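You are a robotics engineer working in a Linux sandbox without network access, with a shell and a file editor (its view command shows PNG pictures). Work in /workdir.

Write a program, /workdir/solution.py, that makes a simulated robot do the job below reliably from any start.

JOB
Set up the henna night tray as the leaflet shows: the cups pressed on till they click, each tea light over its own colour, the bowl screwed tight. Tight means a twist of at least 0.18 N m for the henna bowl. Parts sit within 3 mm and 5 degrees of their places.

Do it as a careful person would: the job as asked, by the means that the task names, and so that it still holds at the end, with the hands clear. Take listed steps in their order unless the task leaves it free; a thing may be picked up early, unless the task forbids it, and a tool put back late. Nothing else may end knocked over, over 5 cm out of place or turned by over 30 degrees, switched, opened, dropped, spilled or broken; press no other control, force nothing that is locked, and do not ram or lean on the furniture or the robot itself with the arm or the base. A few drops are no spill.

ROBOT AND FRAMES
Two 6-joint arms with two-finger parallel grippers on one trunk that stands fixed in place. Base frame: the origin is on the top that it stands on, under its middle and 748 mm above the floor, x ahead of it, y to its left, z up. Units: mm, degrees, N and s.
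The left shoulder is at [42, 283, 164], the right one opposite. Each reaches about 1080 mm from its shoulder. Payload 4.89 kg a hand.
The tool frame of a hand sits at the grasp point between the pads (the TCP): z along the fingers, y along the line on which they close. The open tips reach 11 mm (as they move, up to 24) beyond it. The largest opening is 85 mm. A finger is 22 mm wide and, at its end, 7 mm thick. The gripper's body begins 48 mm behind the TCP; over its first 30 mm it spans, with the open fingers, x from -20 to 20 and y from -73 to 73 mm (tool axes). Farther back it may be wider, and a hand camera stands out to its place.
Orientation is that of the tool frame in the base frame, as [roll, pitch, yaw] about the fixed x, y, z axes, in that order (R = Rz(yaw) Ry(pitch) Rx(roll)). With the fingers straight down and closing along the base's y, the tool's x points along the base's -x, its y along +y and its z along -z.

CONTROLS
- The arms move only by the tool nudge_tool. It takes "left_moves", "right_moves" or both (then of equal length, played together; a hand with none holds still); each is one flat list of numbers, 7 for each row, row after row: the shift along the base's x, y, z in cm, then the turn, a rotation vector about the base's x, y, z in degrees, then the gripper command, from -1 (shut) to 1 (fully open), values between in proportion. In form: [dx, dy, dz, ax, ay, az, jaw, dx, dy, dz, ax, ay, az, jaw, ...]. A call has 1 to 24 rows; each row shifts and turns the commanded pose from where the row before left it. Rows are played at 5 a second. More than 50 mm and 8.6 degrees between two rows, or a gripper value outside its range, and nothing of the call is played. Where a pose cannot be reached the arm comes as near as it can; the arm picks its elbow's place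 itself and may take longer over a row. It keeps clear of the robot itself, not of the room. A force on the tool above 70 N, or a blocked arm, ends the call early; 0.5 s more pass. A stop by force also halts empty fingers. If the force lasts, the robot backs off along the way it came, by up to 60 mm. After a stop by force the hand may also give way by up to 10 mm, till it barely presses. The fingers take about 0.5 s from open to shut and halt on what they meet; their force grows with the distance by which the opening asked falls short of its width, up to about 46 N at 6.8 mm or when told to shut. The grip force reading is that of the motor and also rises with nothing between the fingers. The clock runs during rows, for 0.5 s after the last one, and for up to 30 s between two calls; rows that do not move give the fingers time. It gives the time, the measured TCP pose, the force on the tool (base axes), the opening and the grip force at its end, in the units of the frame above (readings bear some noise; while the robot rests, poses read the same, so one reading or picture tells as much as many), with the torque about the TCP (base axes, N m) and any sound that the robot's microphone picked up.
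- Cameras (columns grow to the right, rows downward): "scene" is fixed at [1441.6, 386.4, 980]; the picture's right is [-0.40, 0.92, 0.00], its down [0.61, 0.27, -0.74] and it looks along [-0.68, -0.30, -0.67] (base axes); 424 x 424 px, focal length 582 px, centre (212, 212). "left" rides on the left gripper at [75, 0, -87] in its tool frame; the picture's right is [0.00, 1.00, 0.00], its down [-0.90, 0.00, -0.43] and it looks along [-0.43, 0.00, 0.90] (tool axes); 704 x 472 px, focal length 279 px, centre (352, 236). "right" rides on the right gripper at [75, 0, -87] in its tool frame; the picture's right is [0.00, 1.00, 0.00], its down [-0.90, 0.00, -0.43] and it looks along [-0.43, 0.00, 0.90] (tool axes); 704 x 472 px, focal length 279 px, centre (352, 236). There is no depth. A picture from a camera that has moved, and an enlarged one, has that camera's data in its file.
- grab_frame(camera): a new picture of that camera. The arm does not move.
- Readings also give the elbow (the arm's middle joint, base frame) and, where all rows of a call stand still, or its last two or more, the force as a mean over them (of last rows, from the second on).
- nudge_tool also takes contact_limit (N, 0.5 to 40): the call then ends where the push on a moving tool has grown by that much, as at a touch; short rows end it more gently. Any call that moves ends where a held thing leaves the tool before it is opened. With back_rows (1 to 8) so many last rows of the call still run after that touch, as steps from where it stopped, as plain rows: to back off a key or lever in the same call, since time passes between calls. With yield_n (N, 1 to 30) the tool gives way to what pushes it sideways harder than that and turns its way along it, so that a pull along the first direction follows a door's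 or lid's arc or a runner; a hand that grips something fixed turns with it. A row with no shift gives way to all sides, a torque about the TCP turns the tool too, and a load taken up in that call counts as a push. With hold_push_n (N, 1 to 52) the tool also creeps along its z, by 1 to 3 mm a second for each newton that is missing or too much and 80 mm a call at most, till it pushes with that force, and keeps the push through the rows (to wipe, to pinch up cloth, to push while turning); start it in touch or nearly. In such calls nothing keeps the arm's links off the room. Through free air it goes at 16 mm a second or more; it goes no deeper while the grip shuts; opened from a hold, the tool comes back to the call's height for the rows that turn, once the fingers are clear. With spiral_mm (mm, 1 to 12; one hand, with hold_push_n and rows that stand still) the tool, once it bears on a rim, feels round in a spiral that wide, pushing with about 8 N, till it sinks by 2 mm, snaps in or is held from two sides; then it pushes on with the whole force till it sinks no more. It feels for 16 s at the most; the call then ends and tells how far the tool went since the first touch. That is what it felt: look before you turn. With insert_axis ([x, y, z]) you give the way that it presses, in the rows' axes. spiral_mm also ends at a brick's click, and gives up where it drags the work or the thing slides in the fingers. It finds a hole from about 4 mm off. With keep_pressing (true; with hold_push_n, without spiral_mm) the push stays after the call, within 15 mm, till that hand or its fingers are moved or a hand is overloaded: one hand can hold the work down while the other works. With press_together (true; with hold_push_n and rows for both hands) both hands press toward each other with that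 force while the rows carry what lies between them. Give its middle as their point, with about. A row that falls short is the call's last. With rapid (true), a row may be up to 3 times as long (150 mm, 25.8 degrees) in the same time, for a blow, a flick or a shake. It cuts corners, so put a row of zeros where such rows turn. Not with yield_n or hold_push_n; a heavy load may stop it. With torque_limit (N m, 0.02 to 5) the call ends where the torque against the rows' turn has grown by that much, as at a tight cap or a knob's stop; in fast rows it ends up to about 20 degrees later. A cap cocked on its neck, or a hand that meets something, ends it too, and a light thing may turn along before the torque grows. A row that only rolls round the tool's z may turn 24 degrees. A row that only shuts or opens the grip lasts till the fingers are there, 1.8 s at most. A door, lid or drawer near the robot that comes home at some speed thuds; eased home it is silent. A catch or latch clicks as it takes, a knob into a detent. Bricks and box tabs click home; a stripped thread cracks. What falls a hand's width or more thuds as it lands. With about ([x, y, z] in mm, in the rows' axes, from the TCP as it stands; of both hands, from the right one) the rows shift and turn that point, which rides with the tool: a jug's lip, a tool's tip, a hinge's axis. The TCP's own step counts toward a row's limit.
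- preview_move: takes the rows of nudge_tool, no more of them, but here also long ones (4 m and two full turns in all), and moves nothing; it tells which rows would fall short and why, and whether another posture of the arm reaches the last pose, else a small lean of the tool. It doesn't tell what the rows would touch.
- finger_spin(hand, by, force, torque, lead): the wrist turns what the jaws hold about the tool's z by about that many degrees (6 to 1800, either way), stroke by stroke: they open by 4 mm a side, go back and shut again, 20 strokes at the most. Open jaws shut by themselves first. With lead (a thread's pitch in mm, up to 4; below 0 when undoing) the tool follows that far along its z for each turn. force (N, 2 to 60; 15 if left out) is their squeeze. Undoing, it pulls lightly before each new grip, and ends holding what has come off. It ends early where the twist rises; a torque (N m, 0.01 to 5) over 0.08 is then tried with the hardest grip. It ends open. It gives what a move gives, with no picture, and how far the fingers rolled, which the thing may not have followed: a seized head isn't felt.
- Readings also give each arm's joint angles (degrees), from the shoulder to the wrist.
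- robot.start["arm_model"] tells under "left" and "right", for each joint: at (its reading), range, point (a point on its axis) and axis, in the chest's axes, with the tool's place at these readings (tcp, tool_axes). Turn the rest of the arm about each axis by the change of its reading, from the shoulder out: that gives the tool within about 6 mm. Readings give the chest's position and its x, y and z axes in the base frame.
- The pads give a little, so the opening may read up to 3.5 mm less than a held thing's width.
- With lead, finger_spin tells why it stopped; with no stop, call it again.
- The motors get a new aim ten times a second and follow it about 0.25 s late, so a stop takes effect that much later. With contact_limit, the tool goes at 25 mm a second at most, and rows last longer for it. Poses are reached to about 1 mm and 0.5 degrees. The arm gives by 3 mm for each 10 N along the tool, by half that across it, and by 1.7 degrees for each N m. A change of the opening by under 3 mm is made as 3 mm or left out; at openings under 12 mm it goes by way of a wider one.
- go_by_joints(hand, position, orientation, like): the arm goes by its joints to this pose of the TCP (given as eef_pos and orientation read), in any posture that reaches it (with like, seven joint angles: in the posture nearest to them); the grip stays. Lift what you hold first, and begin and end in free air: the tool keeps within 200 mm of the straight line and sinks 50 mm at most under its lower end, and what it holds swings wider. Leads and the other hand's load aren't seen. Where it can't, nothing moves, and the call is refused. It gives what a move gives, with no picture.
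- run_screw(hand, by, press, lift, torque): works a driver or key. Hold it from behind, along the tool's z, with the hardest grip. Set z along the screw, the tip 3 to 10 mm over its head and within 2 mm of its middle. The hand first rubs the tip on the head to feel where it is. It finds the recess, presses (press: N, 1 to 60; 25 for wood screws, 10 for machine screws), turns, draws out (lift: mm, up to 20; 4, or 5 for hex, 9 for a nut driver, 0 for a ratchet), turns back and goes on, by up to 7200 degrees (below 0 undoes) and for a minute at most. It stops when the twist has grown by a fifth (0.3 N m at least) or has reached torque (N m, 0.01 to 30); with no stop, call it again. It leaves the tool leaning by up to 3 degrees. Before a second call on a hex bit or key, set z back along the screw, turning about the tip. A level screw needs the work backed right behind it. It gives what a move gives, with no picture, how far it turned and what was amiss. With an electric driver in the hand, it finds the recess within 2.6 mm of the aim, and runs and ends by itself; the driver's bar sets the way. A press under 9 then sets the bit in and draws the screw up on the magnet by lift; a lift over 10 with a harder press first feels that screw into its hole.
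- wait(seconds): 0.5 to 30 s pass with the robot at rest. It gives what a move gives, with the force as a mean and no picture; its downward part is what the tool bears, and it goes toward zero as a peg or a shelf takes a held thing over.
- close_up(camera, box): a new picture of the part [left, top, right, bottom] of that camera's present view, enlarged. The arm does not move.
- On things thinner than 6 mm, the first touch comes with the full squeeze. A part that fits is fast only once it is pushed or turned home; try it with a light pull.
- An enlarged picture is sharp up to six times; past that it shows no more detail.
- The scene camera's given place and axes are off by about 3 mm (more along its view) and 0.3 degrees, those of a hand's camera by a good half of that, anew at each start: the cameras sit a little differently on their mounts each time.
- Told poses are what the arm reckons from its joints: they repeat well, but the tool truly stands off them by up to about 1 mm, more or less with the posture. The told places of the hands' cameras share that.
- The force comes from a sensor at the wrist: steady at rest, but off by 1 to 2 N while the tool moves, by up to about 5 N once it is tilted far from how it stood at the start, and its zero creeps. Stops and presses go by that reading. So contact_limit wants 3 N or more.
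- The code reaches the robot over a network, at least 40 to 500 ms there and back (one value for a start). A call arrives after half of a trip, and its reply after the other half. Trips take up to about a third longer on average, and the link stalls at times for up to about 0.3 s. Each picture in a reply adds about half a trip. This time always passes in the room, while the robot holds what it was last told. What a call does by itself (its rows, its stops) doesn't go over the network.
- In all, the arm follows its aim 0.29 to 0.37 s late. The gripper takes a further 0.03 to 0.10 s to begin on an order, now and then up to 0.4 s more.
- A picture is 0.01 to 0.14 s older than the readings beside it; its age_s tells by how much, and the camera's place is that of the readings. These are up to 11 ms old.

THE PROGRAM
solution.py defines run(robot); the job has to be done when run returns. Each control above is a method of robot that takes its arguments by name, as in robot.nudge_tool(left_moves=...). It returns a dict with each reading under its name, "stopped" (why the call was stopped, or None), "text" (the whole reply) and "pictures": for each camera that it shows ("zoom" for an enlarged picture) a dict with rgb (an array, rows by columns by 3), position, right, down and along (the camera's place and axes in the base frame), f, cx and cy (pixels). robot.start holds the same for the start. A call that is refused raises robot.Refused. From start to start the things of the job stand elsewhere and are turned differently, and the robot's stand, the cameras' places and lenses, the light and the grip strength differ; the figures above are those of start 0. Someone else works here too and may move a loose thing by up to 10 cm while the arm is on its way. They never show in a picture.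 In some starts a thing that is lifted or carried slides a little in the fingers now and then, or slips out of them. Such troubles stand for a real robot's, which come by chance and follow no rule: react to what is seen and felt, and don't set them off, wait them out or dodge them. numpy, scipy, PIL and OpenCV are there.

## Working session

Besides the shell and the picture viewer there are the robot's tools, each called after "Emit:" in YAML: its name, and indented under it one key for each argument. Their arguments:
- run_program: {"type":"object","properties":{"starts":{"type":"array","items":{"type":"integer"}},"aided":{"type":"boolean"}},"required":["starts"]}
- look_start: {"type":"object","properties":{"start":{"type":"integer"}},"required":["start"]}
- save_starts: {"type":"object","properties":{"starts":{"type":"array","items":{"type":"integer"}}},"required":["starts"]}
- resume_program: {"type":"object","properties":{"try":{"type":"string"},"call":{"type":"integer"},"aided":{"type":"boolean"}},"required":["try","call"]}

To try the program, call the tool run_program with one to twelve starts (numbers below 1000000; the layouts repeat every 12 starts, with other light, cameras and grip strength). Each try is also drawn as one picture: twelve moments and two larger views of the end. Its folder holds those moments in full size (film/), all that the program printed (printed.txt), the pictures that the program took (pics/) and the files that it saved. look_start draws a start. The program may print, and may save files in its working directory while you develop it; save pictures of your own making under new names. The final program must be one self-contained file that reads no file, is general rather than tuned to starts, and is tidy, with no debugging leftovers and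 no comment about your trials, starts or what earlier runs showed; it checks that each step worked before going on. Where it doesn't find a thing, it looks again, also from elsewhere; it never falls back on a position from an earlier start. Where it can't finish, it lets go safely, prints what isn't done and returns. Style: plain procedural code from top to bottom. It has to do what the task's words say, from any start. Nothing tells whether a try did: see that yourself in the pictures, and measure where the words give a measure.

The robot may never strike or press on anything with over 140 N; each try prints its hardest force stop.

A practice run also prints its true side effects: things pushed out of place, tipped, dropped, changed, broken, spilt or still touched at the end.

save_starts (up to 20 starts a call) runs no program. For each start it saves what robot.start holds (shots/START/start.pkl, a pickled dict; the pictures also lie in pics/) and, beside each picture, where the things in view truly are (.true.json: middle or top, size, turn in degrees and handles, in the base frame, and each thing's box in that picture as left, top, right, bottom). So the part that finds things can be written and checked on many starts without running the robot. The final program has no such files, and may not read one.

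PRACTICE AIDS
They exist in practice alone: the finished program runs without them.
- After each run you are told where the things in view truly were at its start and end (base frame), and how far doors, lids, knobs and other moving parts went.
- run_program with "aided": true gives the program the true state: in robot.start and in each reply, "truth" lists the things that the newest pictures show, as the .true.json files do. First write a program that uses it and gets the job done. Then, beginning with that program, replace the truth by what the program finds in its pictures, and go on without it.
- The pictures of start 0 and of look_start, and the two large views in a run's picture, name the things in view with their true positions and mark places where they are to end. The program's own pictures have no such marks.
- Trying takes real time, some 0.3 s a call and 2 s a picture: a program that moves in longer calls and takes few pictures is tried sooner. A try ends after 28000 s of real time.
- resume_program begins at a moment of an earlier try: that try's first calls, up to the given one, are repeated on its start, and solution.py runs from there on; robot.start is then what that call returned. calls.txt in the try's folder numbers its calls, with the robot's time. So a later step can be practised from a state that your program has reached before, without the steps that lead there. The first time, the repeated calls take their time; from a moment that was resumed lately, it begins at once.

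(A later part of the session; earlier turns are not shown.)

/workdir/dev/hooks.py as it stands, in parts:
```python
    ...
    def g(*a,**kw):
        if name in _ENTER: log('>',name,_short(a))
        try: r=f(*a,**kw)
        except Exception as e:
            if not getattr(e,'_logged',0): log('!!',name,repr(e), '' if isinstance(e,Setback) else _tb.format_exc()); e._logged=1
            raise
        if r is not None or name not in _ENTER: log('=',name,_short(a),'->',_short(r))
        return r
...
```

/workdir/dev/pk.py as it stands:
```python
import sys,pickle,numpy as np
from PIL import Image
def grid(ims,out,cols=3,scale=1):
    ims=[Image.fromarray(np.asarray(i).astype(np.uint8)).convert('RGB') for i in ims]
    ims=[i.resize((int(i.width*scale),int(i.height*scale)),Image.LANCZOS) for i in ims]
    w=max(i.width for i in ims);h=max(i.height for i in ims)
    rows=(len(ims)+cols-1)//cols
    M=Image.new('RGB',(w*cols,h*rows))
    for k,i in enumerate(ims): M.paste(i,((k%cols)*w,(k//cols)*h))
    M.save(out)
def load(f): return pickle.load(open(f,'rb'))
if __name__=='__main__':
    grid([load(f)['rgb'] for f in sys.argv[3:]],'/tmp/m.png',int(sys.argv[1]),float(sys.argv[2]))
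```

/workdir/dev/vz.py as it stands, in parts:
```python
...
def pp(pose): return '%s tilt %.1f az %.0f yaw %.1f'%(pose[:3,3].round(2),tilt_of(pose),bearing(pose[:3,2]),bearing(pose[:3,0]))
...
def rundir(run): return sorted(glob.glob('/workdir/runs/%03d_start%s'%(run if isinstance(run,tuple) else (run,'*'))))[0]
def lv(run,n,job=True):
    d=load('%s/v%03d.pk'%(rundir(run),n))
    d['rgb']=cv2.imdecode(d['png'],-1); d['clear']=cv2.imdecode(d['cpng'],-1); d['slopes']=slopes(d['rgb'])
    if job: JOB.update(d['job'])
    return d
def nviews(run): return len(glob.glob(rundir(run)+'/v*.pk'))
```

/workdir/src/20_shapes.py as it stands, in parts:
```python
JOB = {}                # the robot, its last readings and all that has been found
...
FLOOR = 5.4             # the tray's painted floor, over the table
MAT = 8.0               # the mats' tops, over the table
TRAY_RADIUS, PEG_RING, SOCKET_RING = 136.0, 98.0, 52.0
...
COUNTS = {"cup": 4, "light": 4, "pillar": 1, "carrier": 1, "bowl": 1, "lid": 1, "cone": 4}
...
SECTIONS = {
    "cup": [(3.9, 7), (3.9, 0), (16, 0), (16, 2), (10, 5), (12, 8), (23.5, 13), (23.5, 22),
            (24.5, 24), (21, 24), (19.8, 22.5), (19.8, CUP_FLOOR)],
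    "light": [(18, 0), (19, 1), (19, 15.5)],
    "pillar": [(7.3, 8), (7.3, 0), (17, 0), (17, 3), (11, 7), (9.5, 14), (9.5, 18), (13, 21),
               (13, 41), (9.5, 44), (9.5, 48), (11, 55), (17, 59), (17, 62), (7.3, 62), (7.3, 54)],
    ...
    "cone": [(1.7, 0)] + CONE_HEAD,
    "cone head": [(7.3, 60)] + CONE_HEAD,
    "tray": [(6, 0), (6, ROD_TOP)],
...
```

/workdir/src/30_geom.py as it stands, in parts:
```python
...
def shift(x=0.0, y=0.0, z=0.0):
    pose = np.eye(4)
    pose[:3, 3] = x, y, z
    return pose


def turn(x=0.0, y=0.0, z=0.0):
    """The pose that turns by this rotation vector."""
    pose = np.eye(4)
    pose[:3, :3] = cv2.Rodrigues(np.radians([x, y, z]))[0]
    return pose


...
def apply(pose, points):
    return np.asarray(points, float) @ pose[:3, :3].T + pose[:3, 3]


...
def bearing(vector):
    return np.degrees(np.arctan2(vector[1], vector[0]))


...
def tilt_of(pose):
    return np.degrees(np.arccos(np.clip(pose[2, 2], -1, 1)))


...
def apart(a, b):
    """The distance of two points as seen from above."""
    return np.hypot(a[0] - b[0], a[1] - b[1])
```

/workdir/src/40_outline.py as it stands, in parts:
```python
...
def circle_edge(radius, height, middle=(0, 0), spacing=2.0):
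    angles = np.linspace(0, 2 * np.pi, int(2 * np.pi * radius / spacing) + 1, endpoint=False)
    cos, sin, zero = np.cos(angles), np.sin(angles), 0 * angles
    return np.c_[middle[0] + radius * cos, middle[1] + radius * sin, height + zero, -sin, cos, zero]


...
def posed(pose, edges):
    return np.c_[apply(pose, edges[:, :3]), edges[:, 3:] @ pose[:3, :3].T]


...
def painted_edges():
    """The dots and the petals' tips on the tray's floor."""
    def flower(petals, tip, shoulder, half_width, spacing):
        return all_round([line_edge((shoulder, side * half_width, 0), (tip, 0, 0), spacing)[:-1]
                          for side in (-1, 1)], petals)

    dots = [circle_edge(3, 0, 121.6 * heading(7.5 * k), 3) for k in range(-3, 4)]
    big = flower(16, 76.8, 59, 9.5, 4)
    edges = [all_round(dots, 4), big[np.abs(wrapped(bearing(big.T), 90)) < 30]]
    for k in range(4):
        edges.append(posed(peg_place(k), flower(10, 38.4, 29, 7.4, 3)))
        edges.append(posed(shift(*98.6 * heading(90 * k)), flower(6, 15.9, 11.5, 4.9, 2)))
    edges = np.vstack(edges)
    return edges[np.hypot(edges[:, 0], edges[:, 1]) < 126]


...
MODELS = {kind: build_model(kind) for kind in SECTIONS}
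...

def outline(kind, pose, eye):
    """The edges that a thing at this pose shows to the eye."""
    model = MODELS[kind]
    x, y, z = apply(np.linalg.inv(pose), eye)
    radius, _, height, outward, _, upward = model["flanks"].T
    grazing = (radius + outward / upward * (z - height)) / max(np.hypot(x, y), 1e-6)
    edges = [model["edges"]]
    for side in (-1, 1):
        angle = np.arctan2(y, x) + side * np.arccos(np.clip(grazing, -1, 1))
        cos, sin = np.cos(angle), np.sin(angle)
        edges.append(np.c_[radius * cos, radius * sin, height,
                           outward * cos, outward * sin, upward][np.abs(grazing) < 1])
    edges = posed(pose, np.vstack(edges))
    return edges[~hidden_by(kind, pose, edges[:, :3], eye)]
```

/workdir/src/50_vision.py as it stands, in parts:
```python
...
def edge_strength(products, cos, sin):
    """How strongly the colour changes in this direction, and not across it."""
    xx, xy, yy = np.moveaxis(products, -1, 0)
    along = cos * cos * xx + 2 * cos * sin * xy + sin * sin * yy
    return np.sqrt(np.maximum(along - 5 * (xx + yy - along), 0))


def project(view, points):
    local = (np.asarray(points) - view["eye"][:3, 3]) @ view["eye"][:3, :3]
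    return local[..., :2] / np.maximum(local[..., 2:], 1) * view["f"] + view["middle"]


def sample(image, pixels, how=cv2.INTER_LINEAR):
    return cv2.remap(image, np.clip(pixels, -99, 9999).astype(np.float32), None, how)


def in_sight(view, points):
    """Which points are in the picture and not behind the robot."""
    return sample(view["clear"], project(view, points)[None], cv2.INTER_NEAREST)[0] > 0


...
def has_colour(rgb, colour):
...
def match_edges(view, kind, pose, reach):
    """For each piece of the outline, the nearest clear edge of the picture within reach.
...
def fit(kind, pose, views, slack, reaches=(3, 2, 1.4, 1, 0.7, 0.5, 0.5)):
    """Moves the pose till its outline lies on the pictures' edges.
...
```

View /tmp/m.png

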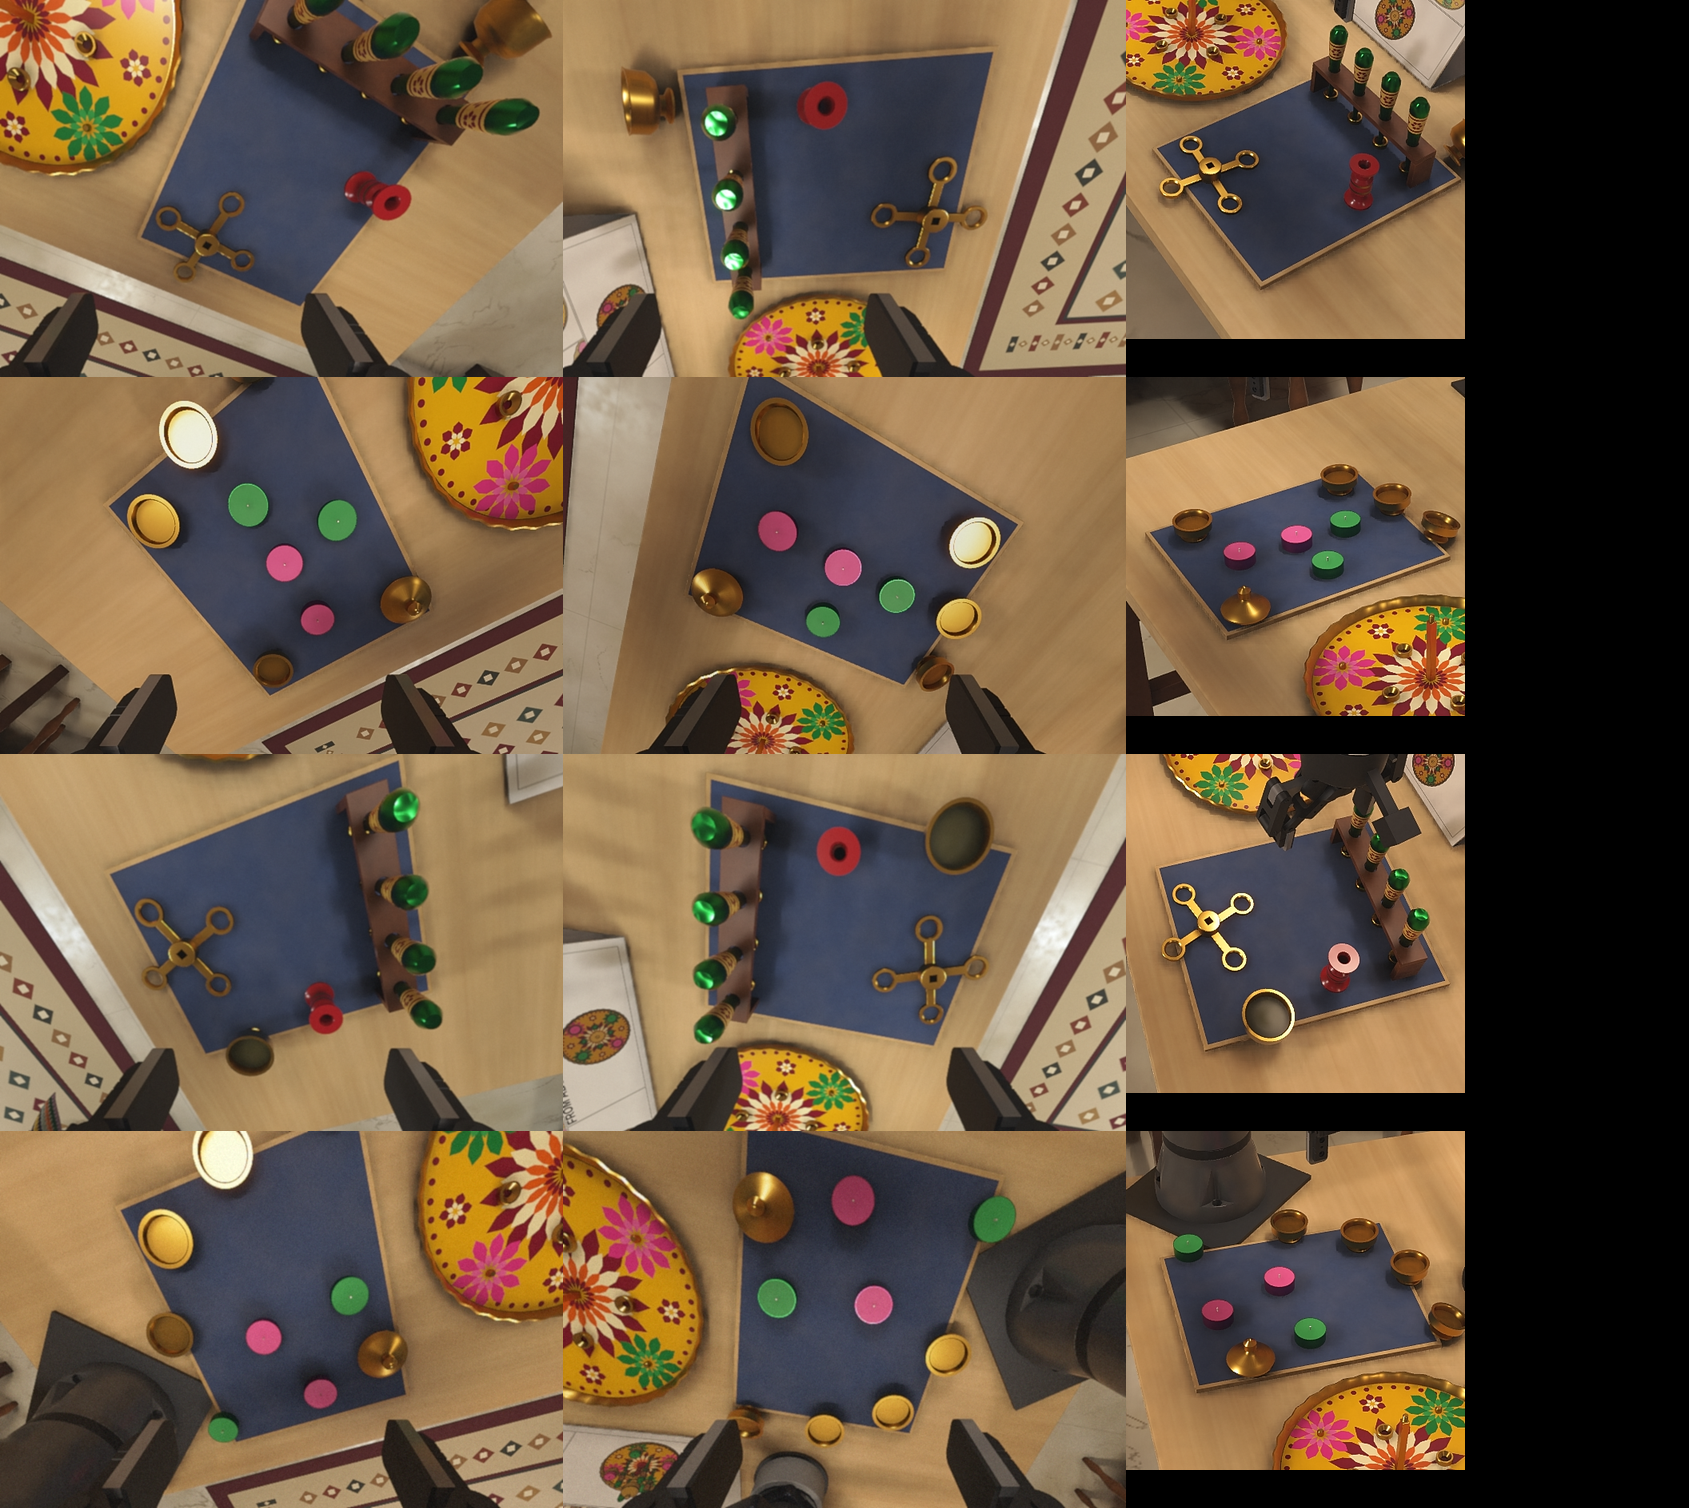

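```bash
cd /workdir && cat > src/72_search.py <<'E'


# ---------------------------------------------------------------- finding the parts

# The tilts at which each kind may come to rest, the likeliest first.
RESTING = {"cup": (0, 20, 180, 60, 85, 160), "light": (0, 17, 90), "pillar": (0, 90, 15, 82),
           "carrier": (0, 6, 165), "bowl": (0, 61, 18, 85, 180), "lid": (0, 12, 132),
           "cone head": (0,), "cone": (85, 90, 78)}


def edge_maps(view, middle):
    """For eight directions, how much more of an edge there is near each pixel than farther off."""
    if "maps" not in view:
        pixel = np.linalg.norm(middle - view["eye"][:3, 3]) / view["f"]
        near = cv2.getStructuringElement(cv2.MORPH_ELLIPSE, (2 * int(1.6 / pixel + 0.7) + 1,) * 2)
        view["maps"] = []
        for cos, sin, _ in map(heading, np.arange(0, 180, 22.5)):
            strength = edge_strength(view["slopes"], -sin, cos) ** 2
            edge = cv2.dilate(np.float32(strength / (strength + 80)), near)
            edge -= 0.7 * cv2.GaussianBlur(edge, (0, 0), 9 / pixel)
            view["maps"].append(np.where(view["clear"], edge, np.float32(0.2)))
        view["maps"] = np.array(view["maps"])
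    return view["maps"]


def resting_poses(kind, tilt):
    """The ways in which a part with this tilt may lie, with its middle over the origin."""
    section, pose = np.array(SECTIONS[kind]), turn(y=tilt)
    lowest = 0 if kind == "cone head" else (section @ (pose[2, 0], pose[2, 2])).min()
    pose = shift(-pose[0, 2] * MODELS[kind]["height"] / 2, 0, -lowest) @ pose
    spins = range(0, 90, 4) if kind == "carrier" else [0]
    step = 360 if tilt % 180 == 0 else 90 if kind == "carrier" else 5 if kind == "cone" else 15 if 30 < tilt < 150 else 30
    return [turn(z=yaw) @ pose @ turn(z=spin) for yaw in range(0, 360, step) for spin in spins]


def ground_under(points):
    """The height of what lies under each point: the table, a mat or the tray."""
    heights = np.full(points.shape[:-1], JOB["table"])
    for pose, half_length, half_width, _, _ in JOB["mats"]:
        heights[(np.abs(apply(np.linalg.inv(pose), points))[..., :2] < (half_length, half_width)).all(-1)] += MAT
    heights[np.linalg.norm((points - JOB["tray"][:3, 3])[..., :2], axis=-1) < TRAY_RADIUS] += FLOOR
    return heights


def likely_poses(kind, tilt, views, middle, radius, count):
    """The poses round the middle at which the most edges of the views lie along the outline."""
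    def square(half, step):
        span = np.arange(-half + step / 2, half, step)
        return np.dstack([*np.meshgrid(span, span), np.zeros((len(span),) * 2)]).reshape(-1, 3)

    found, offsets = [], square(45, 2.5)
    for tile in middle + square(45 * np.ceil(radius / 45), 90):
        if apart(tile, middle) > radius + 45:
            continue
        spots = tile + offsets
        spots[:, 2] = ground_under(spots)
        centre = spots.mean(axis=0)
        for pose in resting_poses(kind, tilt):
            score = 0
            for view in views:
                edges = outline(kind, shift(*centre) @ pose, view["eye"][:3, 3], 90)
                pixels, moved = project(view, edges[:, :3]), project(view, spots - centre + edges[:, :3].mean(axis=0))
                ways = np.round(bearing((project(view, edges[:, :3] + edges[:, 3:]) - pixels).T) / 22.5)
                moved -= project(view, edges[:, :3].mean(axis=0))
                maps = edge_maps(view, middle)
                column, row = (np.clip(pixels[:, k] + moved[:, k, None] + 0.5, 0, maps.shape[2 - k] - 1).astype(int) for k in (0, 1))
                score = score + maps[ways.astype(int) % 8, row, column].mean(axis=1) / len(views)
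            score = score.reshape(36, 36)
            peaks = (score == ndimage.maximum_filter(score, 7)) & (score > 0.22)
            found += [(merit, shift(*spot) @ pose) for merit, spot in zip(score[peaks], spots[peaks.ravel()])]
    poses = []
    for merit, pose in sorted(found, key=lambda item: -item[0]):
        if len(poses) < count and sum(apart(centre_of(kind, pose), centre_of(kind, other)) < 12 for _, other in poses) < 2:
            poses.append((merit, pose))
    return poses


def centre_of(kind, pose):
    return apply(pose, (0, 0, MODELS[kind]["height"] / 2))
E
python3 - <<'E'
p='/workdir/src/40_outline.py'
s=open(p).read()
s=s.replace('''def outline(kind, pose, eye):
    """The edges that a thing at this pose shows to the eye."""''','''def outline(kind, pose, eye, most=2000):
    """The edges that a thing at this pose shows to the eye, in so many pieces at most."""''')
s=s.replace('''    edges = posed(pose, np.vstack(edges))
    return''','''    edges = np.vstack(edges)
    edges = posed(pose, edges[::len(edges) // most + 1])
    return''')
open(p,'w').write(s)
E
cat >> dev/vz.py <<'E'
KN={'candle cup':'cup','tea light':'light','turned pillar':'pillar','cone carrier':'carrier','henna bowl':'bowl','domed lid':'lid','bridal henna cone':'cone','henna tray':'tray'}
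def truth(run):
    t=load(rundir(run)+'/truth.pk')
    return t
E
cat > /tmp/t.py <<'E'
from vz import *
import time
r=(8,sys.argv[1]); n=nviews(r)
print(str(truth(r))[:300])
for k in (n-5,n-2):
    V=[lv(r,i) for i in range(k,k+3)]
    mid=min((m[0][:3,3] for m in JOB['mats']),key=lambda m:apart(m,V[0]['eye'][:3,3]))
    print('mat',mid)
    for kind in ('cup','light','pillar','carrier','bowl','lid','cone head'):
        t=time.time(); L=likely_poses(kind,0,V,mid,220,COUNTS.get(kind,4)+2); t=time.time()-t
        out=[]
        for m,p in L:
            q,s=fit(kind,p,V,(4,4,4,3,3,5)); out.append('%.2f/%.2f@%d,%d'%(m,s,*q[:2,3]))
        print(' ',kind,'%.1fs'%t,*out)
E
./py /tmp/t.py 6; ./py /tmp/t.py 7
```

```text
[{'name': 'henna tray', 'centre': [502.0, 59.0, 42.0], 'size': [272.0, 272.0, 94.0], 'yaw': 97.0, 'tilt': 0, 'foot_top_z': [-5.0, 88.0]}, {'name': 'turned pillar', 'centre': [468.0, 419.0, 34.0], 'size': [34.0, 34.0, 62.0], 'yaw': 94.0, 'tilt': 0, 'foot_top_z': [3.0, 65.0]}, {'name': 'cone carrier',
mat [507.48 341.9   -1.99]
  cup 0.3s 0.29/0.20@530,118 0.27/0.22@411,128 0.27/0.20@541,135 0.25/0.17@558,127 0.25/0.18@573,140 0.25/0.16@494,144
  light 0.1s 0.36/0.24@470,418 0.31/0.25@481,122 0.30/0.37@540,130 0.28/0.21@379,334 0.28/0.25@659,308 0.27/0.23@504,121
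  pillar 0.1s 0.54/0.83@468,418 0.29/0.23@540,120 0.29/0.24@536,147
  carrier 3.8s 0.61/0.78@607,304 0.59/0.77@607,304 0.26/0.20@504,119
  bowl 0.1s 0.29/0.23@531,121 0.24/0.24@474,134 0.24/0.22@567,158
  lid 0.1s 0.27/0.28@493,119 0.26/0.20@513,122 0.25/0.17@445,153
  cone head 0.1s 0.51/0.58@389,409 0.48/0.57@399,259 0.48/0.54@392,358 0.47/0.55@395,310 0.31/0.20@403,420 0.29/0.33@544,182
mat [ 530.15 -238.04   -1.99]
  cup 0.3s 0.60/0.82@636,-310 0.59/0.82@430,-322 0.55/0.82@391,-249 0.48/0.43@395,-248 0.35/0.30@362,-174 0.33/0.20@521,-168
  light 0.1s 0.74/0.91@530,-234 0.73/0.91@519,-167 0.73/0.94@605,-233 0.73/0.87@463,-236 0.53/0.60@429,-323 0.49/0.49@391,-248
  pillar 0.1s 0.27/0.27@463,-232 0.24/0.23@499,-24 0.23/0.20@570,-28
  carrier 4.1s 0.25/0.16@501,-13 0.24/0.18@468,-21 0.24/0.18@423,-29
  bowl 0.2s 0.26/0.25@428,-325 0.25/0.22@488,-57 0.24/0.21@434,-42
  lid 0.1s 0.60/0.71@637,-136 0.29/0.25@429,-328 0.28/0.20@351,-167
  cone head 0.1s 0.26/0.24@553,-70 0.24/0.40@347,-443 0.23/0.23@417,-63 0.23/0.20@426,-51 0.23/0.19@739,-303 0.22/0.19@748,-298
[{'name': 'henna tray', 'centre': [341.0, 43.0, 41.0], 'size': [272.0, 272.0, 94.0], 'yaw': 48.0, 'tilt': 0, 'foot_top_z': [-6.0, 88.0]}, {'name': 'turned pillar', 'centre': [603.0, 307.0, 33.0], 'size': [34.0, 34.0, 62.0], 'yaw': 48.0, 'tilt': 0, 'foot_top_z': [2.0, 64.0]}, {'name': 'cone carrier',
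mat [566.49 233.07  -1.62]
  cup 0.3s 0.37/0.43@697,266 0.30/0.35@701,263 0.27/0.28@419,65 0.26/0.22@462,27 0.26/0.24@467,44 0.26/0.16@462,69
  light 0.1s 0.52/0.32@605,308 0.32/0.25@413,229 0.31/0.20@417,273 0.31/0.30@694,266 0.30/0.24@363,217 0.30/0.26@398,82
  pillar 0.1s 0.60/0.72@604,305 0.26/0.18@459,58 0.26/0.19@466,80
  carrier 4.0s 0.65/0.75@631,147 0.60/0.42@630,146 0.26/0.26@393,65
  bowl 0.1s 0.54/0.78@697,265 0.46/0.31@704,264 0.26/0.31@356,109
  lid 0.1s 0.28/0.20@389,90 0.27/0.19@783,31 0.27/0.36@405,50
  cone head 0.1s 0.51/0.48@508,317 0.50/0.53@542,355 0.39/0.23@445,245 0.38/0.49@473,280 0.29/0.24@478,275 0.28/0.35@447,91
mat [ 179.07 -198.77   -1.62]
  cup 0.3s 0.57/0.67@49,-187 0.51/0.61@68,-102 0.51/0.37@82,-273 0.40/0.39@43,-188 0.38/0.27@185,-359 0.36/0.18@177,-227
  light 0.1s 0.73/0.69@173,-228 0.71/0.72@229,-145 0.68/0.80@265,-256 0.61/0.77@185,-361 0.46/0.50@49,-187 0.41/0.43@76,-276
  pillar 0.1s 0.27/0.27@344,-26 0.25/0.26@388,2 0.24/0.29@334,-11
  carrier 4.0s 0.24/0.20@305,2 0.24/0.19@315,10 0.23/0.20@322,12
  bowl 0.1s 0.32/0.23@89,-276 0.29/0.21@53,-188 0.27/0.22@73,-94
  lid 0.1s 0.53/0.64@302,-181 0.33/0.29@38,-186 0.33/0.29@78,-284
  cone head 0.1s 0.26/0.27@323,0 0.26/0.41@374,19 0.25/0.28@402,3 0.25/0.25@393,-21 0.23/0.30@358,10 0.23/0.17@267,-403
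```

```bash
cd /workdir && cat >> src/72_search.py <<'E'


def colour_share(kind, pose, views, colour):
    """How much of the part's upper body has this colour in the views."""
    radius, height = MODELS[kind]["radius"], MODELS[kind]["height"]
    ring = {"light": (0.5 * radius, 0.8 * height), "pillar": (0.6 * radius, 0.6 * height)}.get(kind, (0.45 * radius, 0.88 * height))
    points = apply(pose, circle_edge(*ring)[:, :3])
    shown = [has_colour(sample(view["rgb"], project(view, points)[None])[0], colour)[in_sight(view, points)] for view in views]
    return np.concatenate([*shown, [False]]).mean()


def settle(kind, rough, views):
    """A part's pose from a rough one, and its support, each view being allowed a small error."""
    best = rough, 0.0
    lean = 0.3 if tilt_of(rough) < 3 and not kind.startswith("cone") else 8
    for reaches in ((2, 1.6, 1.3, 1, 0.8), (3.5, 3, 2.5, 2, 1.6, 1.3, 1, 0.8)):
        pose, _ = fit(kind, rough, views, (3, 3, 2, lean, lean, 8), reaches)
        shares = [in_sight(view, apply(pose, MODELS[kind]["edges"][:, :3])).mean() for view in views]
        borne = [fit(kind, pose, [view], [0.5] * 6, (1.2, 0.8, 0.6))[1] * max(share, 0.6) for view, share in zip(views, shares)]
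        best = max(best, (pose, sum(borne) / max(sum(shares), 0.8)), key=lambda result: result[1])
    return best


def detect(kind, tilt, views, middle, radius):
    """The parts of this kind and about this tilt that the views seem to show, with their merits."""
    found = []
    for score, rough in likely_poses(kind, tilt, views, middle, radius, 10):
        pose, borne = settle(kind, rough, views)
        colours = {"light": ("pink", "green"), "pillar": ("red",), "cone": ("green",), "cone head": ("green",)}.get(kind, ())
        share, colour = max([(colour_share(kind, pose, views, colour), colour) for colour in colours] or [(1, None)])
        found.append({"kind": kind.split()[0], "pose": pose, "colour": colour, "state": "loose", "merit": (score,borne,share)})
    return found
E
cat > /tmp/t.py <<'E'
from vz import *
import time
for r in [(8,s) for s in sys.argv[1:]]:
  n=nviews(r); T=truth(r); good={}; bad={}
  for k in (n-5,n-2):
    V=[lv(r,i) for i in range(k,k+3)]
    mid=min((m[0][:3,3] for m in JOB['mats']),key=lambda m:apart(m,V[0]['eye'][:3,3]))
    for kind,tilt in (('cup',0),('cup',20),('light',0),('pillar',0),('carrier',0),('bowl',0),('bowl',61),('lid',0),('cone head',0)):
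        for p in detect(kind,tilt,V,mid,230):
            c=centre_of(kind,p['pose']); t=[i for i,t in enumerate(T) if KN[t['name']]==p['kind'] and apart(t['centre'],c)<8]
            if t: good.setdefault(t[0],[]).append((p['merit'][0]+p['merit'][1],p['merit'],c-T[t[0]]['centre'],tilt_of(p['pose'])))
            else: bad.setdefault((kind,tilt),[]).append((p['merit'][0]+p['merit'][1],p['merit'],c))
  print(r,' '.join('%s %s'%(KN[t['name']][:3],'%.2f/%.2f/%.1f e%.0f t%.0f'%(*max(good[i],key=lambda g:g[0])[1],np.linalg.norm(max(good[i],key=lambda g:g[0])[2]),max(good[i],key=lambda g:g[0])[3]) if i in good else 'MISS') for i,t in enumerate(T) if i and (i not in good or max(g[0] for g in good[i])<1.2 or max(good[i],key=lambda g:g[0])[1][2]<.7)))
  print('   other:',' '.join('%s%d %.2f/%.2f/%.1f@%d,%d'%(k[0][:3],k[1],*b[1],*b[2][:2]) for k,B in bad.items() for b in B if b[0]>.95 and b[1][2]>.3))
E
(./py /tmp/t.py 0 1 14 4 5 6 > /tmp/a.txt &  ./py /tmp/t.py 7 8 21 10 11 > /tmp/b.txt; wait); cat /tmp/a.txt /tmp/b.txt
```

```text
(8, '0') con 0.54/0.50/1.0 e2 t0 con 0.45/0.52/1.0 e2 t1 con 0.45/0.61/1.0 e3 t2 con 0.51/0.56/1.0 e2 t0
   other: cup0 0.58/0.79/1.0@116,-255 cup0 0.49/0.51/1.0@112,-257
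(8, '1') con 0.51/0.63/0.9 e2 t1 con 0.47/0.69/1.0 e1 t2 con 0.37/0.69/1.0 e2 t1 con 0.37/0.70/1.0 e2 t1 bow 0.38/0.65/1.0 e0 t61
   other: cup0 0.62/0.83/1.0@455,-292 cup20 0.55/0.67/1.0@454,-292 cup20 0.54/0.47/1.0@454,-291
(8, '14') con 0.38/0.40/1.0 e8 t2 con 0.39/0.46/0.9 e7 t2 con 0.30/0.29/1.0 e5 t1 con 0.37/0.39/1.0 e7 t1
   other: cup0 0.60/0.90/1.0@650,-252 cup20 0.57/0.64/1.0@651,-249 cup20 0.57/0.73/1.0@649,-250
(8, '4') con 0.54/0.49/1.0 e2 t2 con 0.47/0.55/1.0 e2 t1 con 0.45/0.56/1.0 e1 t1 con 0.51/0.57/1.0 e2 t1 bow 0.38/0.60/1.0 e2 t60
   other: cup0 0.60/0.82/1.0@84,-260 cup0 0.53/0.43/1.0@88,-260 cup20 0.57/0.60/1.0@81,-262 cup20 0.55/0.42/1.0@88,-262
(8, '5') con 0.50/0.69/1.0 e1 t1 con 0.50/0.68/1.0 e1 t1 con 0.46/0.61/1.0 e3 t2
   other: 
(8, '6') con 0.40/0.61/1.0 e1 t1 con 0.47/0.56/1.0 e1 t1 con 0.48/0.68/0.9 e1 t1 con 0.48/0.59/0.9 e1 t1 bow MISS cup 0.41/0.71/1.0 e2 t20
   other: cup0 0.60/0.82/1.0@636,-310 cup20 0.53/0.54/1.0@638,-312 cup20 0.53/0.56/1.0@637,-308
(8, '7') con 0.33/0.51/1.0 e2 t2 con 0.39/0.54/1.0 e1 t2 con 0.50/0.52/1.0 e2 t1 con 0.53/0.55/1.0 e2 t1 cup 0.53/0.42/1.0 e6 t22 cup 0.31/0.31/1.0 e6 t0
   other: 
(8, '8') con 0.48/0.67/1.0 e1 t1 con 0.52/0.63/1.0 e0 t1 con 0.47/0.58/1.0 e2 t3 con 0.48/0.62/1.0 e1 t1
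   other: cup0 0.60/0.87/1.0@87,-272 cup20 0.55/0.59/1.0@84,-270
(8, '21') con 0.38/0.63/1.0 e2 t1 con 0.49/0.61/1.0 e1 t1 con 0.48/0.52/1.0 e1 t1 con 0.49/0.64/1.0 e2 t1
   other: cup0 0.58/0.84/1.0@91,-202 cup20 0.55/0.47/1.0@90,-204
(8, '10') lid 0.45/0.74/1.0 e1 t0 con 0.44/0.57/1.0 e1 t2 con 0.46/0.57/1.0 e1 t1 con 0.46/0.69/1.0 e2 t1 con 0.39/0.56/1.0 e2 t1 bow 0.41/0.49/1.0 e2 t60 cup 0.45/0.66/1.0 e0 t18
   other: cup0 0.57/0.79/1.0@479,-393 cup20 0.50/0.46/1.0@478,-396 cup20 0.49/0.58/1.0@478,-394
(8, '11') con 0.39/0.63/1.0 e0 t1 con 0.49/0.60/0.9 e1 t1 con 0.44/0.66/0.9 e1 t2 con 0.54/0.64/1.0 e1 t2 cup 0.48/0.62/1.0 e1 t20
   other: cup0 0.61/0.89/1.0@620,-304 cup20 0.57/0.66/1.0@618,-305 cup20 0.57/0.48/1.0@622,-305
```

```bash
cd /workdir && cat >> dev/vz.py <<'E'
def crop(view,centre,rad,things=(),size=360):
    c=project(view,centre); d=(centre-view['eye'][:3,3])@view['eye'][:3,2]; h=rad*view['f']/max(d,1); k=size/2/h
    M=np.array([[k,0,size/2-k*c[0]],[0,k,size/2-k*c[1]]])
    im=cv2.warpAffine(view['rgb'],M,(size,size),flags=cv2.INTER_CUBIC); cl=cv2.warpAffine(view['clear'],M,(size,size),flags=cv2.INTER_NEAREST)
    im[cl==0]=im[cl==0]//2+np.uint8([0,0,90])
    for kind,pose in things:
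        P,N,g,px,_=match_edges(view,kind,pose,.8)
        for q,gg in zip(project(view,P)*k+M[:,2],g):
            cv2.circle(im,tuple((q*16).round().astype(int).tolist()),16,(0,255,255) if abs(gg)<.3+.6*px else (255,255,255),-1,cv2.LINE_AA,4)
    return im
E
cat > /tmp/t.py <<'E'
from vz import *
ims=[]
for s,kind,tilt,at,rad in (('14','cone head',0,(100,114,90),100),('7','cup',20,(124,-20,11),45),('7','cup',0,(82,-273,14),45)):
  r=(8,s); n=nviews(r); at=np.array(at,float)
  V=min(([lv(r,i) for i in range(k,k+3)] for k in (n-5,n-2)),key=lambda V:apart(V[0]['eye'][:3,3],at))
  D=detect(kind,tilt,V,at*(1,1,0),rad); D=sorted(D,key=lambda p:-sum(p['merit']))[:4 if s=='14' else 1]
  print([(pp(p['pose']),p['merit']) for p in D],[v['camera'] for v in V])
  ims+=[crop(v,at,rad,[(kind,p['pose']) for p in D],480) for v in V]
grid(ims,'/tmp/m.png',3,1)
E
./py /tmp/t.py
```

```text
[('[153.63  64.3   -4.8 ] tilt 3.0 az -6 yaw 0.0', (np.float32(0.40849847), np.float64(0.5348679711379857), np.float64(0.9782608695652174))), ('[117.61  91.88  -6.69] tilt 2.9 az 75 yaw -0.0', (np.float32(0.37441435), np.float64(0.46279555174313425), np.float64(0.9302325581395349))), ('[ 41.17 166.32   0.24] tilt 1.8 az -91 yaw 0.0', (np.float32(0.30052048), np.float64(0.47763488957226735), np.float64(0.9714285714285714))), ('[ 41.59 161.11  -7.81] tilt 3.2 az -132 yaw -0.0', (np.float32(0.32220903), np.float64(0.4049543508099616), np.float64(0.7714285714285715)))] ['right', 'right', 'scene']
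[('[130.75 -20.76  -0.12] tilt 21.3 az 150 yaw 150.0', (np.float32(0.33253664), np.float64(0.47422357201841436), 1))] ['left', 'left', 'scene']
[('[  89.06 -271.14    2.97] tilt 0.0 az 62 yaw -0.0', (np.float32(0.49840432), np.float64(0.3954488169184765), 1))] ['left', 'left', 'scene']
```

View /tmp/m.png

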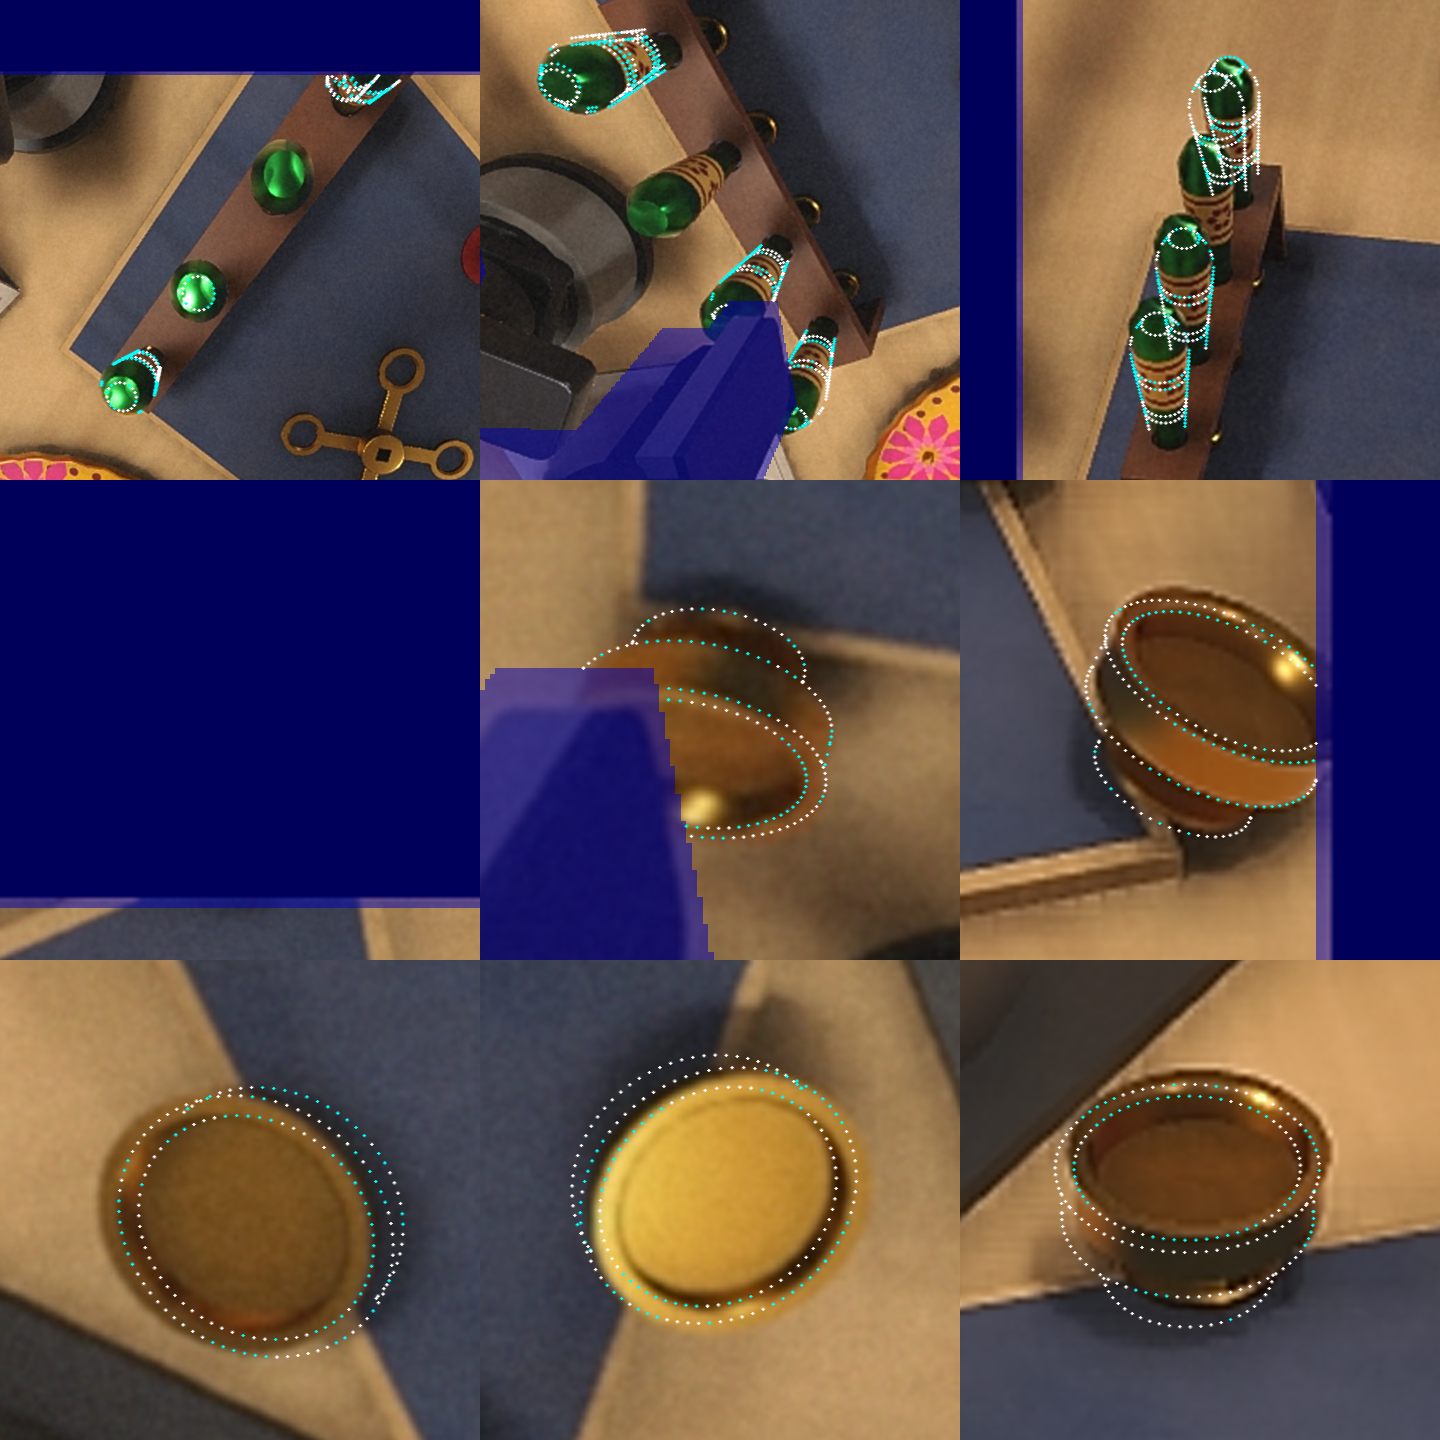

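```bash
cd /workdir && cat > src/72_search.py <<'E'


# ---------------------------------------------------------------- finding the parts
# A part is a dict of kind, colour, pose and state (loose, held or set); a held one also
# has its hand and its grip, which is its pose in the tool's frame.

# The tilts at which each kind may come to rest, the likeliest first.
RESTING = {"cup": (0, 20, 180, 60, 85, 160), "light": (0, 17, 90), "pillar": (0, 90, 15, 82),
           "carrier": (0, 6, 165), "bowl": (0, 61, 18, 85, 180), "lid": (0, 12, 132), "cone": (0, 85, 90, 78)}
COLOURS = {"light": ("pink", "green"), "pillar": ("red",), "cone": ("green",)}


def centre_of(kind, pose):
    return apply(pose, (0, 0, MODELS[kind]["height"] / 2))


def shape_of(kind, pose):
    """A standing cone shows only its head; the rest is in the rack or the carrier."""
    return "cone head" if kind == "cone" and tilt_of(pose) < 20 else kind


def missing_kinds():
    return [kind for kind, count in COUNTS.items() if sum(part["kind"] == kind for part in JOB["parts"]) < count]


def forget(part):
    JOB["parts"] = [other for other in JOB["parts"] if other is not part]
    JOB["last seen"] = centre_of(part["kind"], part["pose"])


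def is_taken(kind, pose):
    """Whether a known part is where this one would be."""
    def size(kind):
        return min(MODELS[kind]["radius"], MODELS[kind]["height"] / 2)

    return any(np.linalg.norm(centre_of(kind, pose) - centre_of(part["kind"], part["pose"])) < size(kind) + size(part["kind"])
               or apart(centre_of(kind, pose), centre_of(part["kind"], part["pose"])) < 25 * (part["state"] == "loose")
               for part in JOB["parts"])


def edge_maps(view, middle):
    """For eight directions, how much more of an edge there is near each pixel than farther off."""
    if "maps" not in view:
        pixel = np.linalg.norm(middle - view["eye"][:3, 3]) / view["f"]
        near = cv2.getStructuringElement(cv2.MORPH_ELLIPSE, (2 * int(1.6 / pixel + 0.7) + 1,) * 2)
        maps = []
        for cos, sin, _ in map(heading, np.arange(0, 180, 22.5)):
            strength = edge_strength(view["slopes"], -sin, cos) ** 2
            edge = cv2.dilate(np.float32(strength / (strength + 80)), near)
            maps.append(np.where(view["clear"], edge - 0.8 * cv2.blur(edge, (int(28 / pixel),) * 2), np.float32(0.2)))
        view["maps"] = np.array(maps)
    return view["maps"]


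def resting_pose(kind, tilt):
    """The pose of a part that lies at this tilt on the ground, with its centre over the origin."""
    pose = turn(y=tilt)
    lowest = (np.array(SECTIONS[kind]) @ (pose[2, 0], pose[2, 2])).min()
    return shift(-pose[0, 2] * MODELS[kind]["height"] / 2, 0, -lowest) @ pose


def attitudes(kind, tilt):
    """All the ways in which a part may lie at this tilt, on the table or on a mat."""
    spins = range(0, 90, 5) if kind == "carrier" else [0]
    step = {"carrier": 90, "cone": 5}.get(kind, 15 if 30 < tilt < 150 else 30) if tilt % 180 else 360
    return [shift(z=JOB["table"] + ground) @ turn(z=yaw) @ resting_pose(kind, tilt) @ turn(z=spin)
            for ground in (0, MAT) for yaw in range(0, 360, step) for spin in spins]


def square_grid(half, step):
    span = np.arange(-half + step / 2, half, step)
    return np.dstack([*np.meshgrid(span, span), np.zeros((len(span),) * 2)]).reshape(-1, 3)


def edge_scores(view, shape, pose, offsets):
    """For each offset of the pose, how much of the outline has an edge of the view near it."""
    edges = outline(shape, pose, view["eye"][:3, 3], 90)
    middle, pixels = edges[:, :3].mean(axis=0), project(view, edges[:, :3])
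    ways = np.round(bearing((project(view, edges[:, :3] + edges[:, 3:]) - pixels).T) / 22.5).astype(int)
    moves = project(view, middle + offsets) - project(view, middle) + 0.5
    maps = view["maps"]
    column, row = (np.clip(pixels[:, k] + moves[:, k, None], 0, maps.shape[2 - k] - 1).astype(int) for k in (0, 1))
    return maps[ways % 8, row, column].mean(axis=1)


def likely_poses(kind, poses, views, middle, radius):
    """The best scores and poses among these poses, each shifted all over a round patch."""
    found, offsets = [], square_grid(45, 2.5)
    for view in views:
        edge_maps(view, middle)
    for tile in middle * (1, 1, 0) + square_grid(45 * np.ceil(radius / 45), 90):
        for pose in poses if apart(tile, middle) < radius + 30 else ():
            scores = np.mean([edge_scores(view, shape_of(kind, pose), shift(*tile) @ pose, offsets) for view in views], axis=0)
            peaks = (scores == ndimage.maximum_filter(scores.reshape(36, 36), 7).ravel()) & (scores > 0.22)
            found += [(score, shift(*tile + offset) @ pose) for score, offset in zip(scores[peaks], offsets[peaks])]
    best = []
    for score, pose in sorted(found, key=lambda item: -item[0]):
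        if len(best) < 12 and not is_taken(kind, pose):
            if sum(apart(centre_of(kind, pose), centre_of(kind, other)) < 12 for _, other in best) < 2:
                best.append((score, pose))
    return best


def colour_share(kind, pose, views, colour):
    """How much of the part's body has this colour in the views."""
    ring = {"light": (9, 14), "pillar": (8, 37), "cone": (5, 106)}[kind]
    points = apply(pose, circle_edge(*ring)[:, :3])
    shown = [has_colour(sample(view["rgb"], project(view, points)[None])[0], colour)[in_sight(view, points)]
             for view in views]
    return np.concatenate([*shown, [False]]).mean()


def sight_of(kind, pose, view):
    return in_sight(view, apply(pose, MODELS[shape_of(kind, pose)]["edges"][:, :3])).mean()


def settle(kind, rough, views):
    """A part's pose from a rough one, and its support, each view being allowed a small error."""
    best, shape = (rough, 0.0), shape_of(kind, rough)
    lean = 0.3 if tilt_of(rough) < 3 and kind != "cone" else 8
    for reaches in ((2, 1.6, 1.3, 1, 0.8), (3.5, 3, 2.5, 2, 1.6, 1.3, 1, 0.8)):
        pose, _ = fit(shape, rough, views, (3, 3, 2, lean, lean, 8), reaches)
        shares = [sight_of(kind, pose, view) for view in views]
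        borne = [fit(shape, pose, [view], [0.5] * 6, (1.2, 0.8, 0.6))[1] * max(share, 0.6)
                 for view, share in zip(views, shares)]
        best = max(best, (pose, sum(borne) / max(sum(shares), 0.8)), key=lambda result: result[1])
    return best


def detect(kind, tilt, views, middle, radius):
    """The parts of this kind and about this tilt that the views seem to show, with their merits."""
    found = []
    for score, rough in likely_poses(kind, attitudes(kind, tilt), views, middle, radius):
        pose, borne = settle(kind, rough, views)
        share, colour = max([(colour_share(kind, pose, views, colour), colour) for colour in COLOURS.get(kind, ())]
                            or [(0.8, None)])
        if share > 0.4:
            found.append((score + borne + 0.5 * (share - 0.8), {"kind": kind, "pose": pose, "colour": colour, "state": "loose"}))
    return found


def take_stock(patches):
    """Brings the list of parts up to date from patches (views, middle, radius).

    Gives the places where a part that is still missing might be, the likeliest first.
    """
    for views, middle, radius in patches:
        for part in JOB["parts"]:
            kind, pose = part["kind"], part["pose"]
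            if part["state"] == "loose" and sum(sight_of(kind, pose, view) for view in views) > 1.5:
                if settle(kind, pose, views)[1] < 0.4:
                    forget(part)
    doubtful = []
    for rank in range(max(map(len, RESTING.values()))):
        found = [item for kind in missing_kinds() if rank < len(RESTING[kind])
                 for patch in patches for item in detect(kind, RESTING[kind][rank], *patch)]
        for merit, part in sorted(found + doubtful, key=lambda item: -item[0]):
            if merit > (1.05 if rank == 0 else 0.88) and part["kind"] in missing_kinds() and not is_taken(part["kind"], part["pose"]):
                JOB["parts"].append(part)
                part["merit"] = merit
        doubtful += found
    return [centre_of(part["kind"], part["pose"]) for merit, part in sorted(doubtful, key=lambda item: -item[0])
            if merit > 0.6 and part["kind"] in missing_kinds() and not is_taken(part["kind"], part["pose"])]
E
cat > dev/t_stock.py <<'E'
from vz import *
import time
for s in sys.argv[1:]:
  r=(8,s) if s!='15' else 7
  n=nviews(r); T=truth(r) or []; P=[]; t0=time.time()
  for k in (n-5,n-2):
    V=[lv(r,i) for i in range(k,k+3)]
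    P.append((V,min((m[0][:3,3] for m in JOB['mats']),key=lambda m:apart(m,V[0]['eye'][:3,3])),260))
  JOB['parts']=[]
  h=take_stock(P)
  out=[]
  for p in JOB['parts']:
    c=centre_of(p['kind'],p['pose']); e=min([np.linalg.norm(t['centre']-c) for t in T if KN[t['name']]==p['kind']]+[99])
    if p['merit']<1.15 or e>2.5: out.append('%s %.2f e%.0f t%.0f'%(p['kind'],p['merit'],e,tilt_of(p['pose'])))
  print(s,'%.0fs'%(time.time()-t0),missing_kinds(),[x.round() for x in h[:3]],'; '.join(out))
  pickle.dump(dict(JOB),open('/workdir/dev/job%s.pk'%s,'wb'))
E
(./py dev/t_stock.py 0 1 14 4 5 6 > /tmp/a.txt &  ./py dev/t_stock.py 7 8 21 10 11 15 > /tmp/b.txt; wait); cat /tmp/a.txt /tmp/b.txt | cut -c1-300
```

```text
0 72s [] [] cup 1.33 e85 t0; cone 1.13 e2 t0; cone 1.12 e3 t2; cone 1.10 e2 t0; cone 1.03 e2 t1
1 96s [] [] cup 1.41 e87 t0; cone 1.12 e2 t1; bowl 1.00 e0 t61; cone 0.92 e4 t2
14 30s [] [] cup 1.45 e99 t0; cone 1.18 e3 t2; bowl 1.13 e1 t0; cone 1.11 e1 t1; cone 1.05 e1 t1
4 63s [] [] cup 1.37 e98 t0; cone 1.12 e2 t1; cone 1.10 e2 t2; cone 1.08 e2 t1; cone 1.07 e1 t1; bowl 0.93 e2 t60
5 35s [] [] cone 1.12 e3 t2; cup 0.90 e99 t27
6 75s [] [] cup 1.38 e99 t0; cone 1.12 e1 t1; cone 1.10 e1 t1; cone 1.09 e1 t1; cone 1.07 e1 t1; cup 1.10 e2 t20; bowl 0.88 e99 t83
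7 79s [] [] cone 1.14 e2 t1; cup 1.14 e92 t0; cone 1.08 e2 t1; cup 1.04 e2 t0; cone 1.00 e1 t2; cone 0.91 e2 t2; cup 0.90 e3 t21
8 32s [] [] cup 1.42 e99 t0; cone 1.11 e2 t3
21 73s [] [] cup 1.38 e78 t0; cone 1.10 e1 t1; cone 1.05 e1 t1
10 86s [] [] cup 1.32 e78 t0; lid 1.14 e1 t0; cone 1.08 e1 t1; cone 1.07 e1 t2; cup 1.07 e0 t18; cone 1.00 e2 t1; bowl 0.88 e2 t60
11 37s [] [] cup 1.44 e96 t0; cone 1.14 e1 t2; cone 1.10 e1 t1; cone 1.07 e0 t1; cup 1.05 e1 t20
15 34s [] [] cup 1.34 e99 t0; cone 1.17 e4 t3
```

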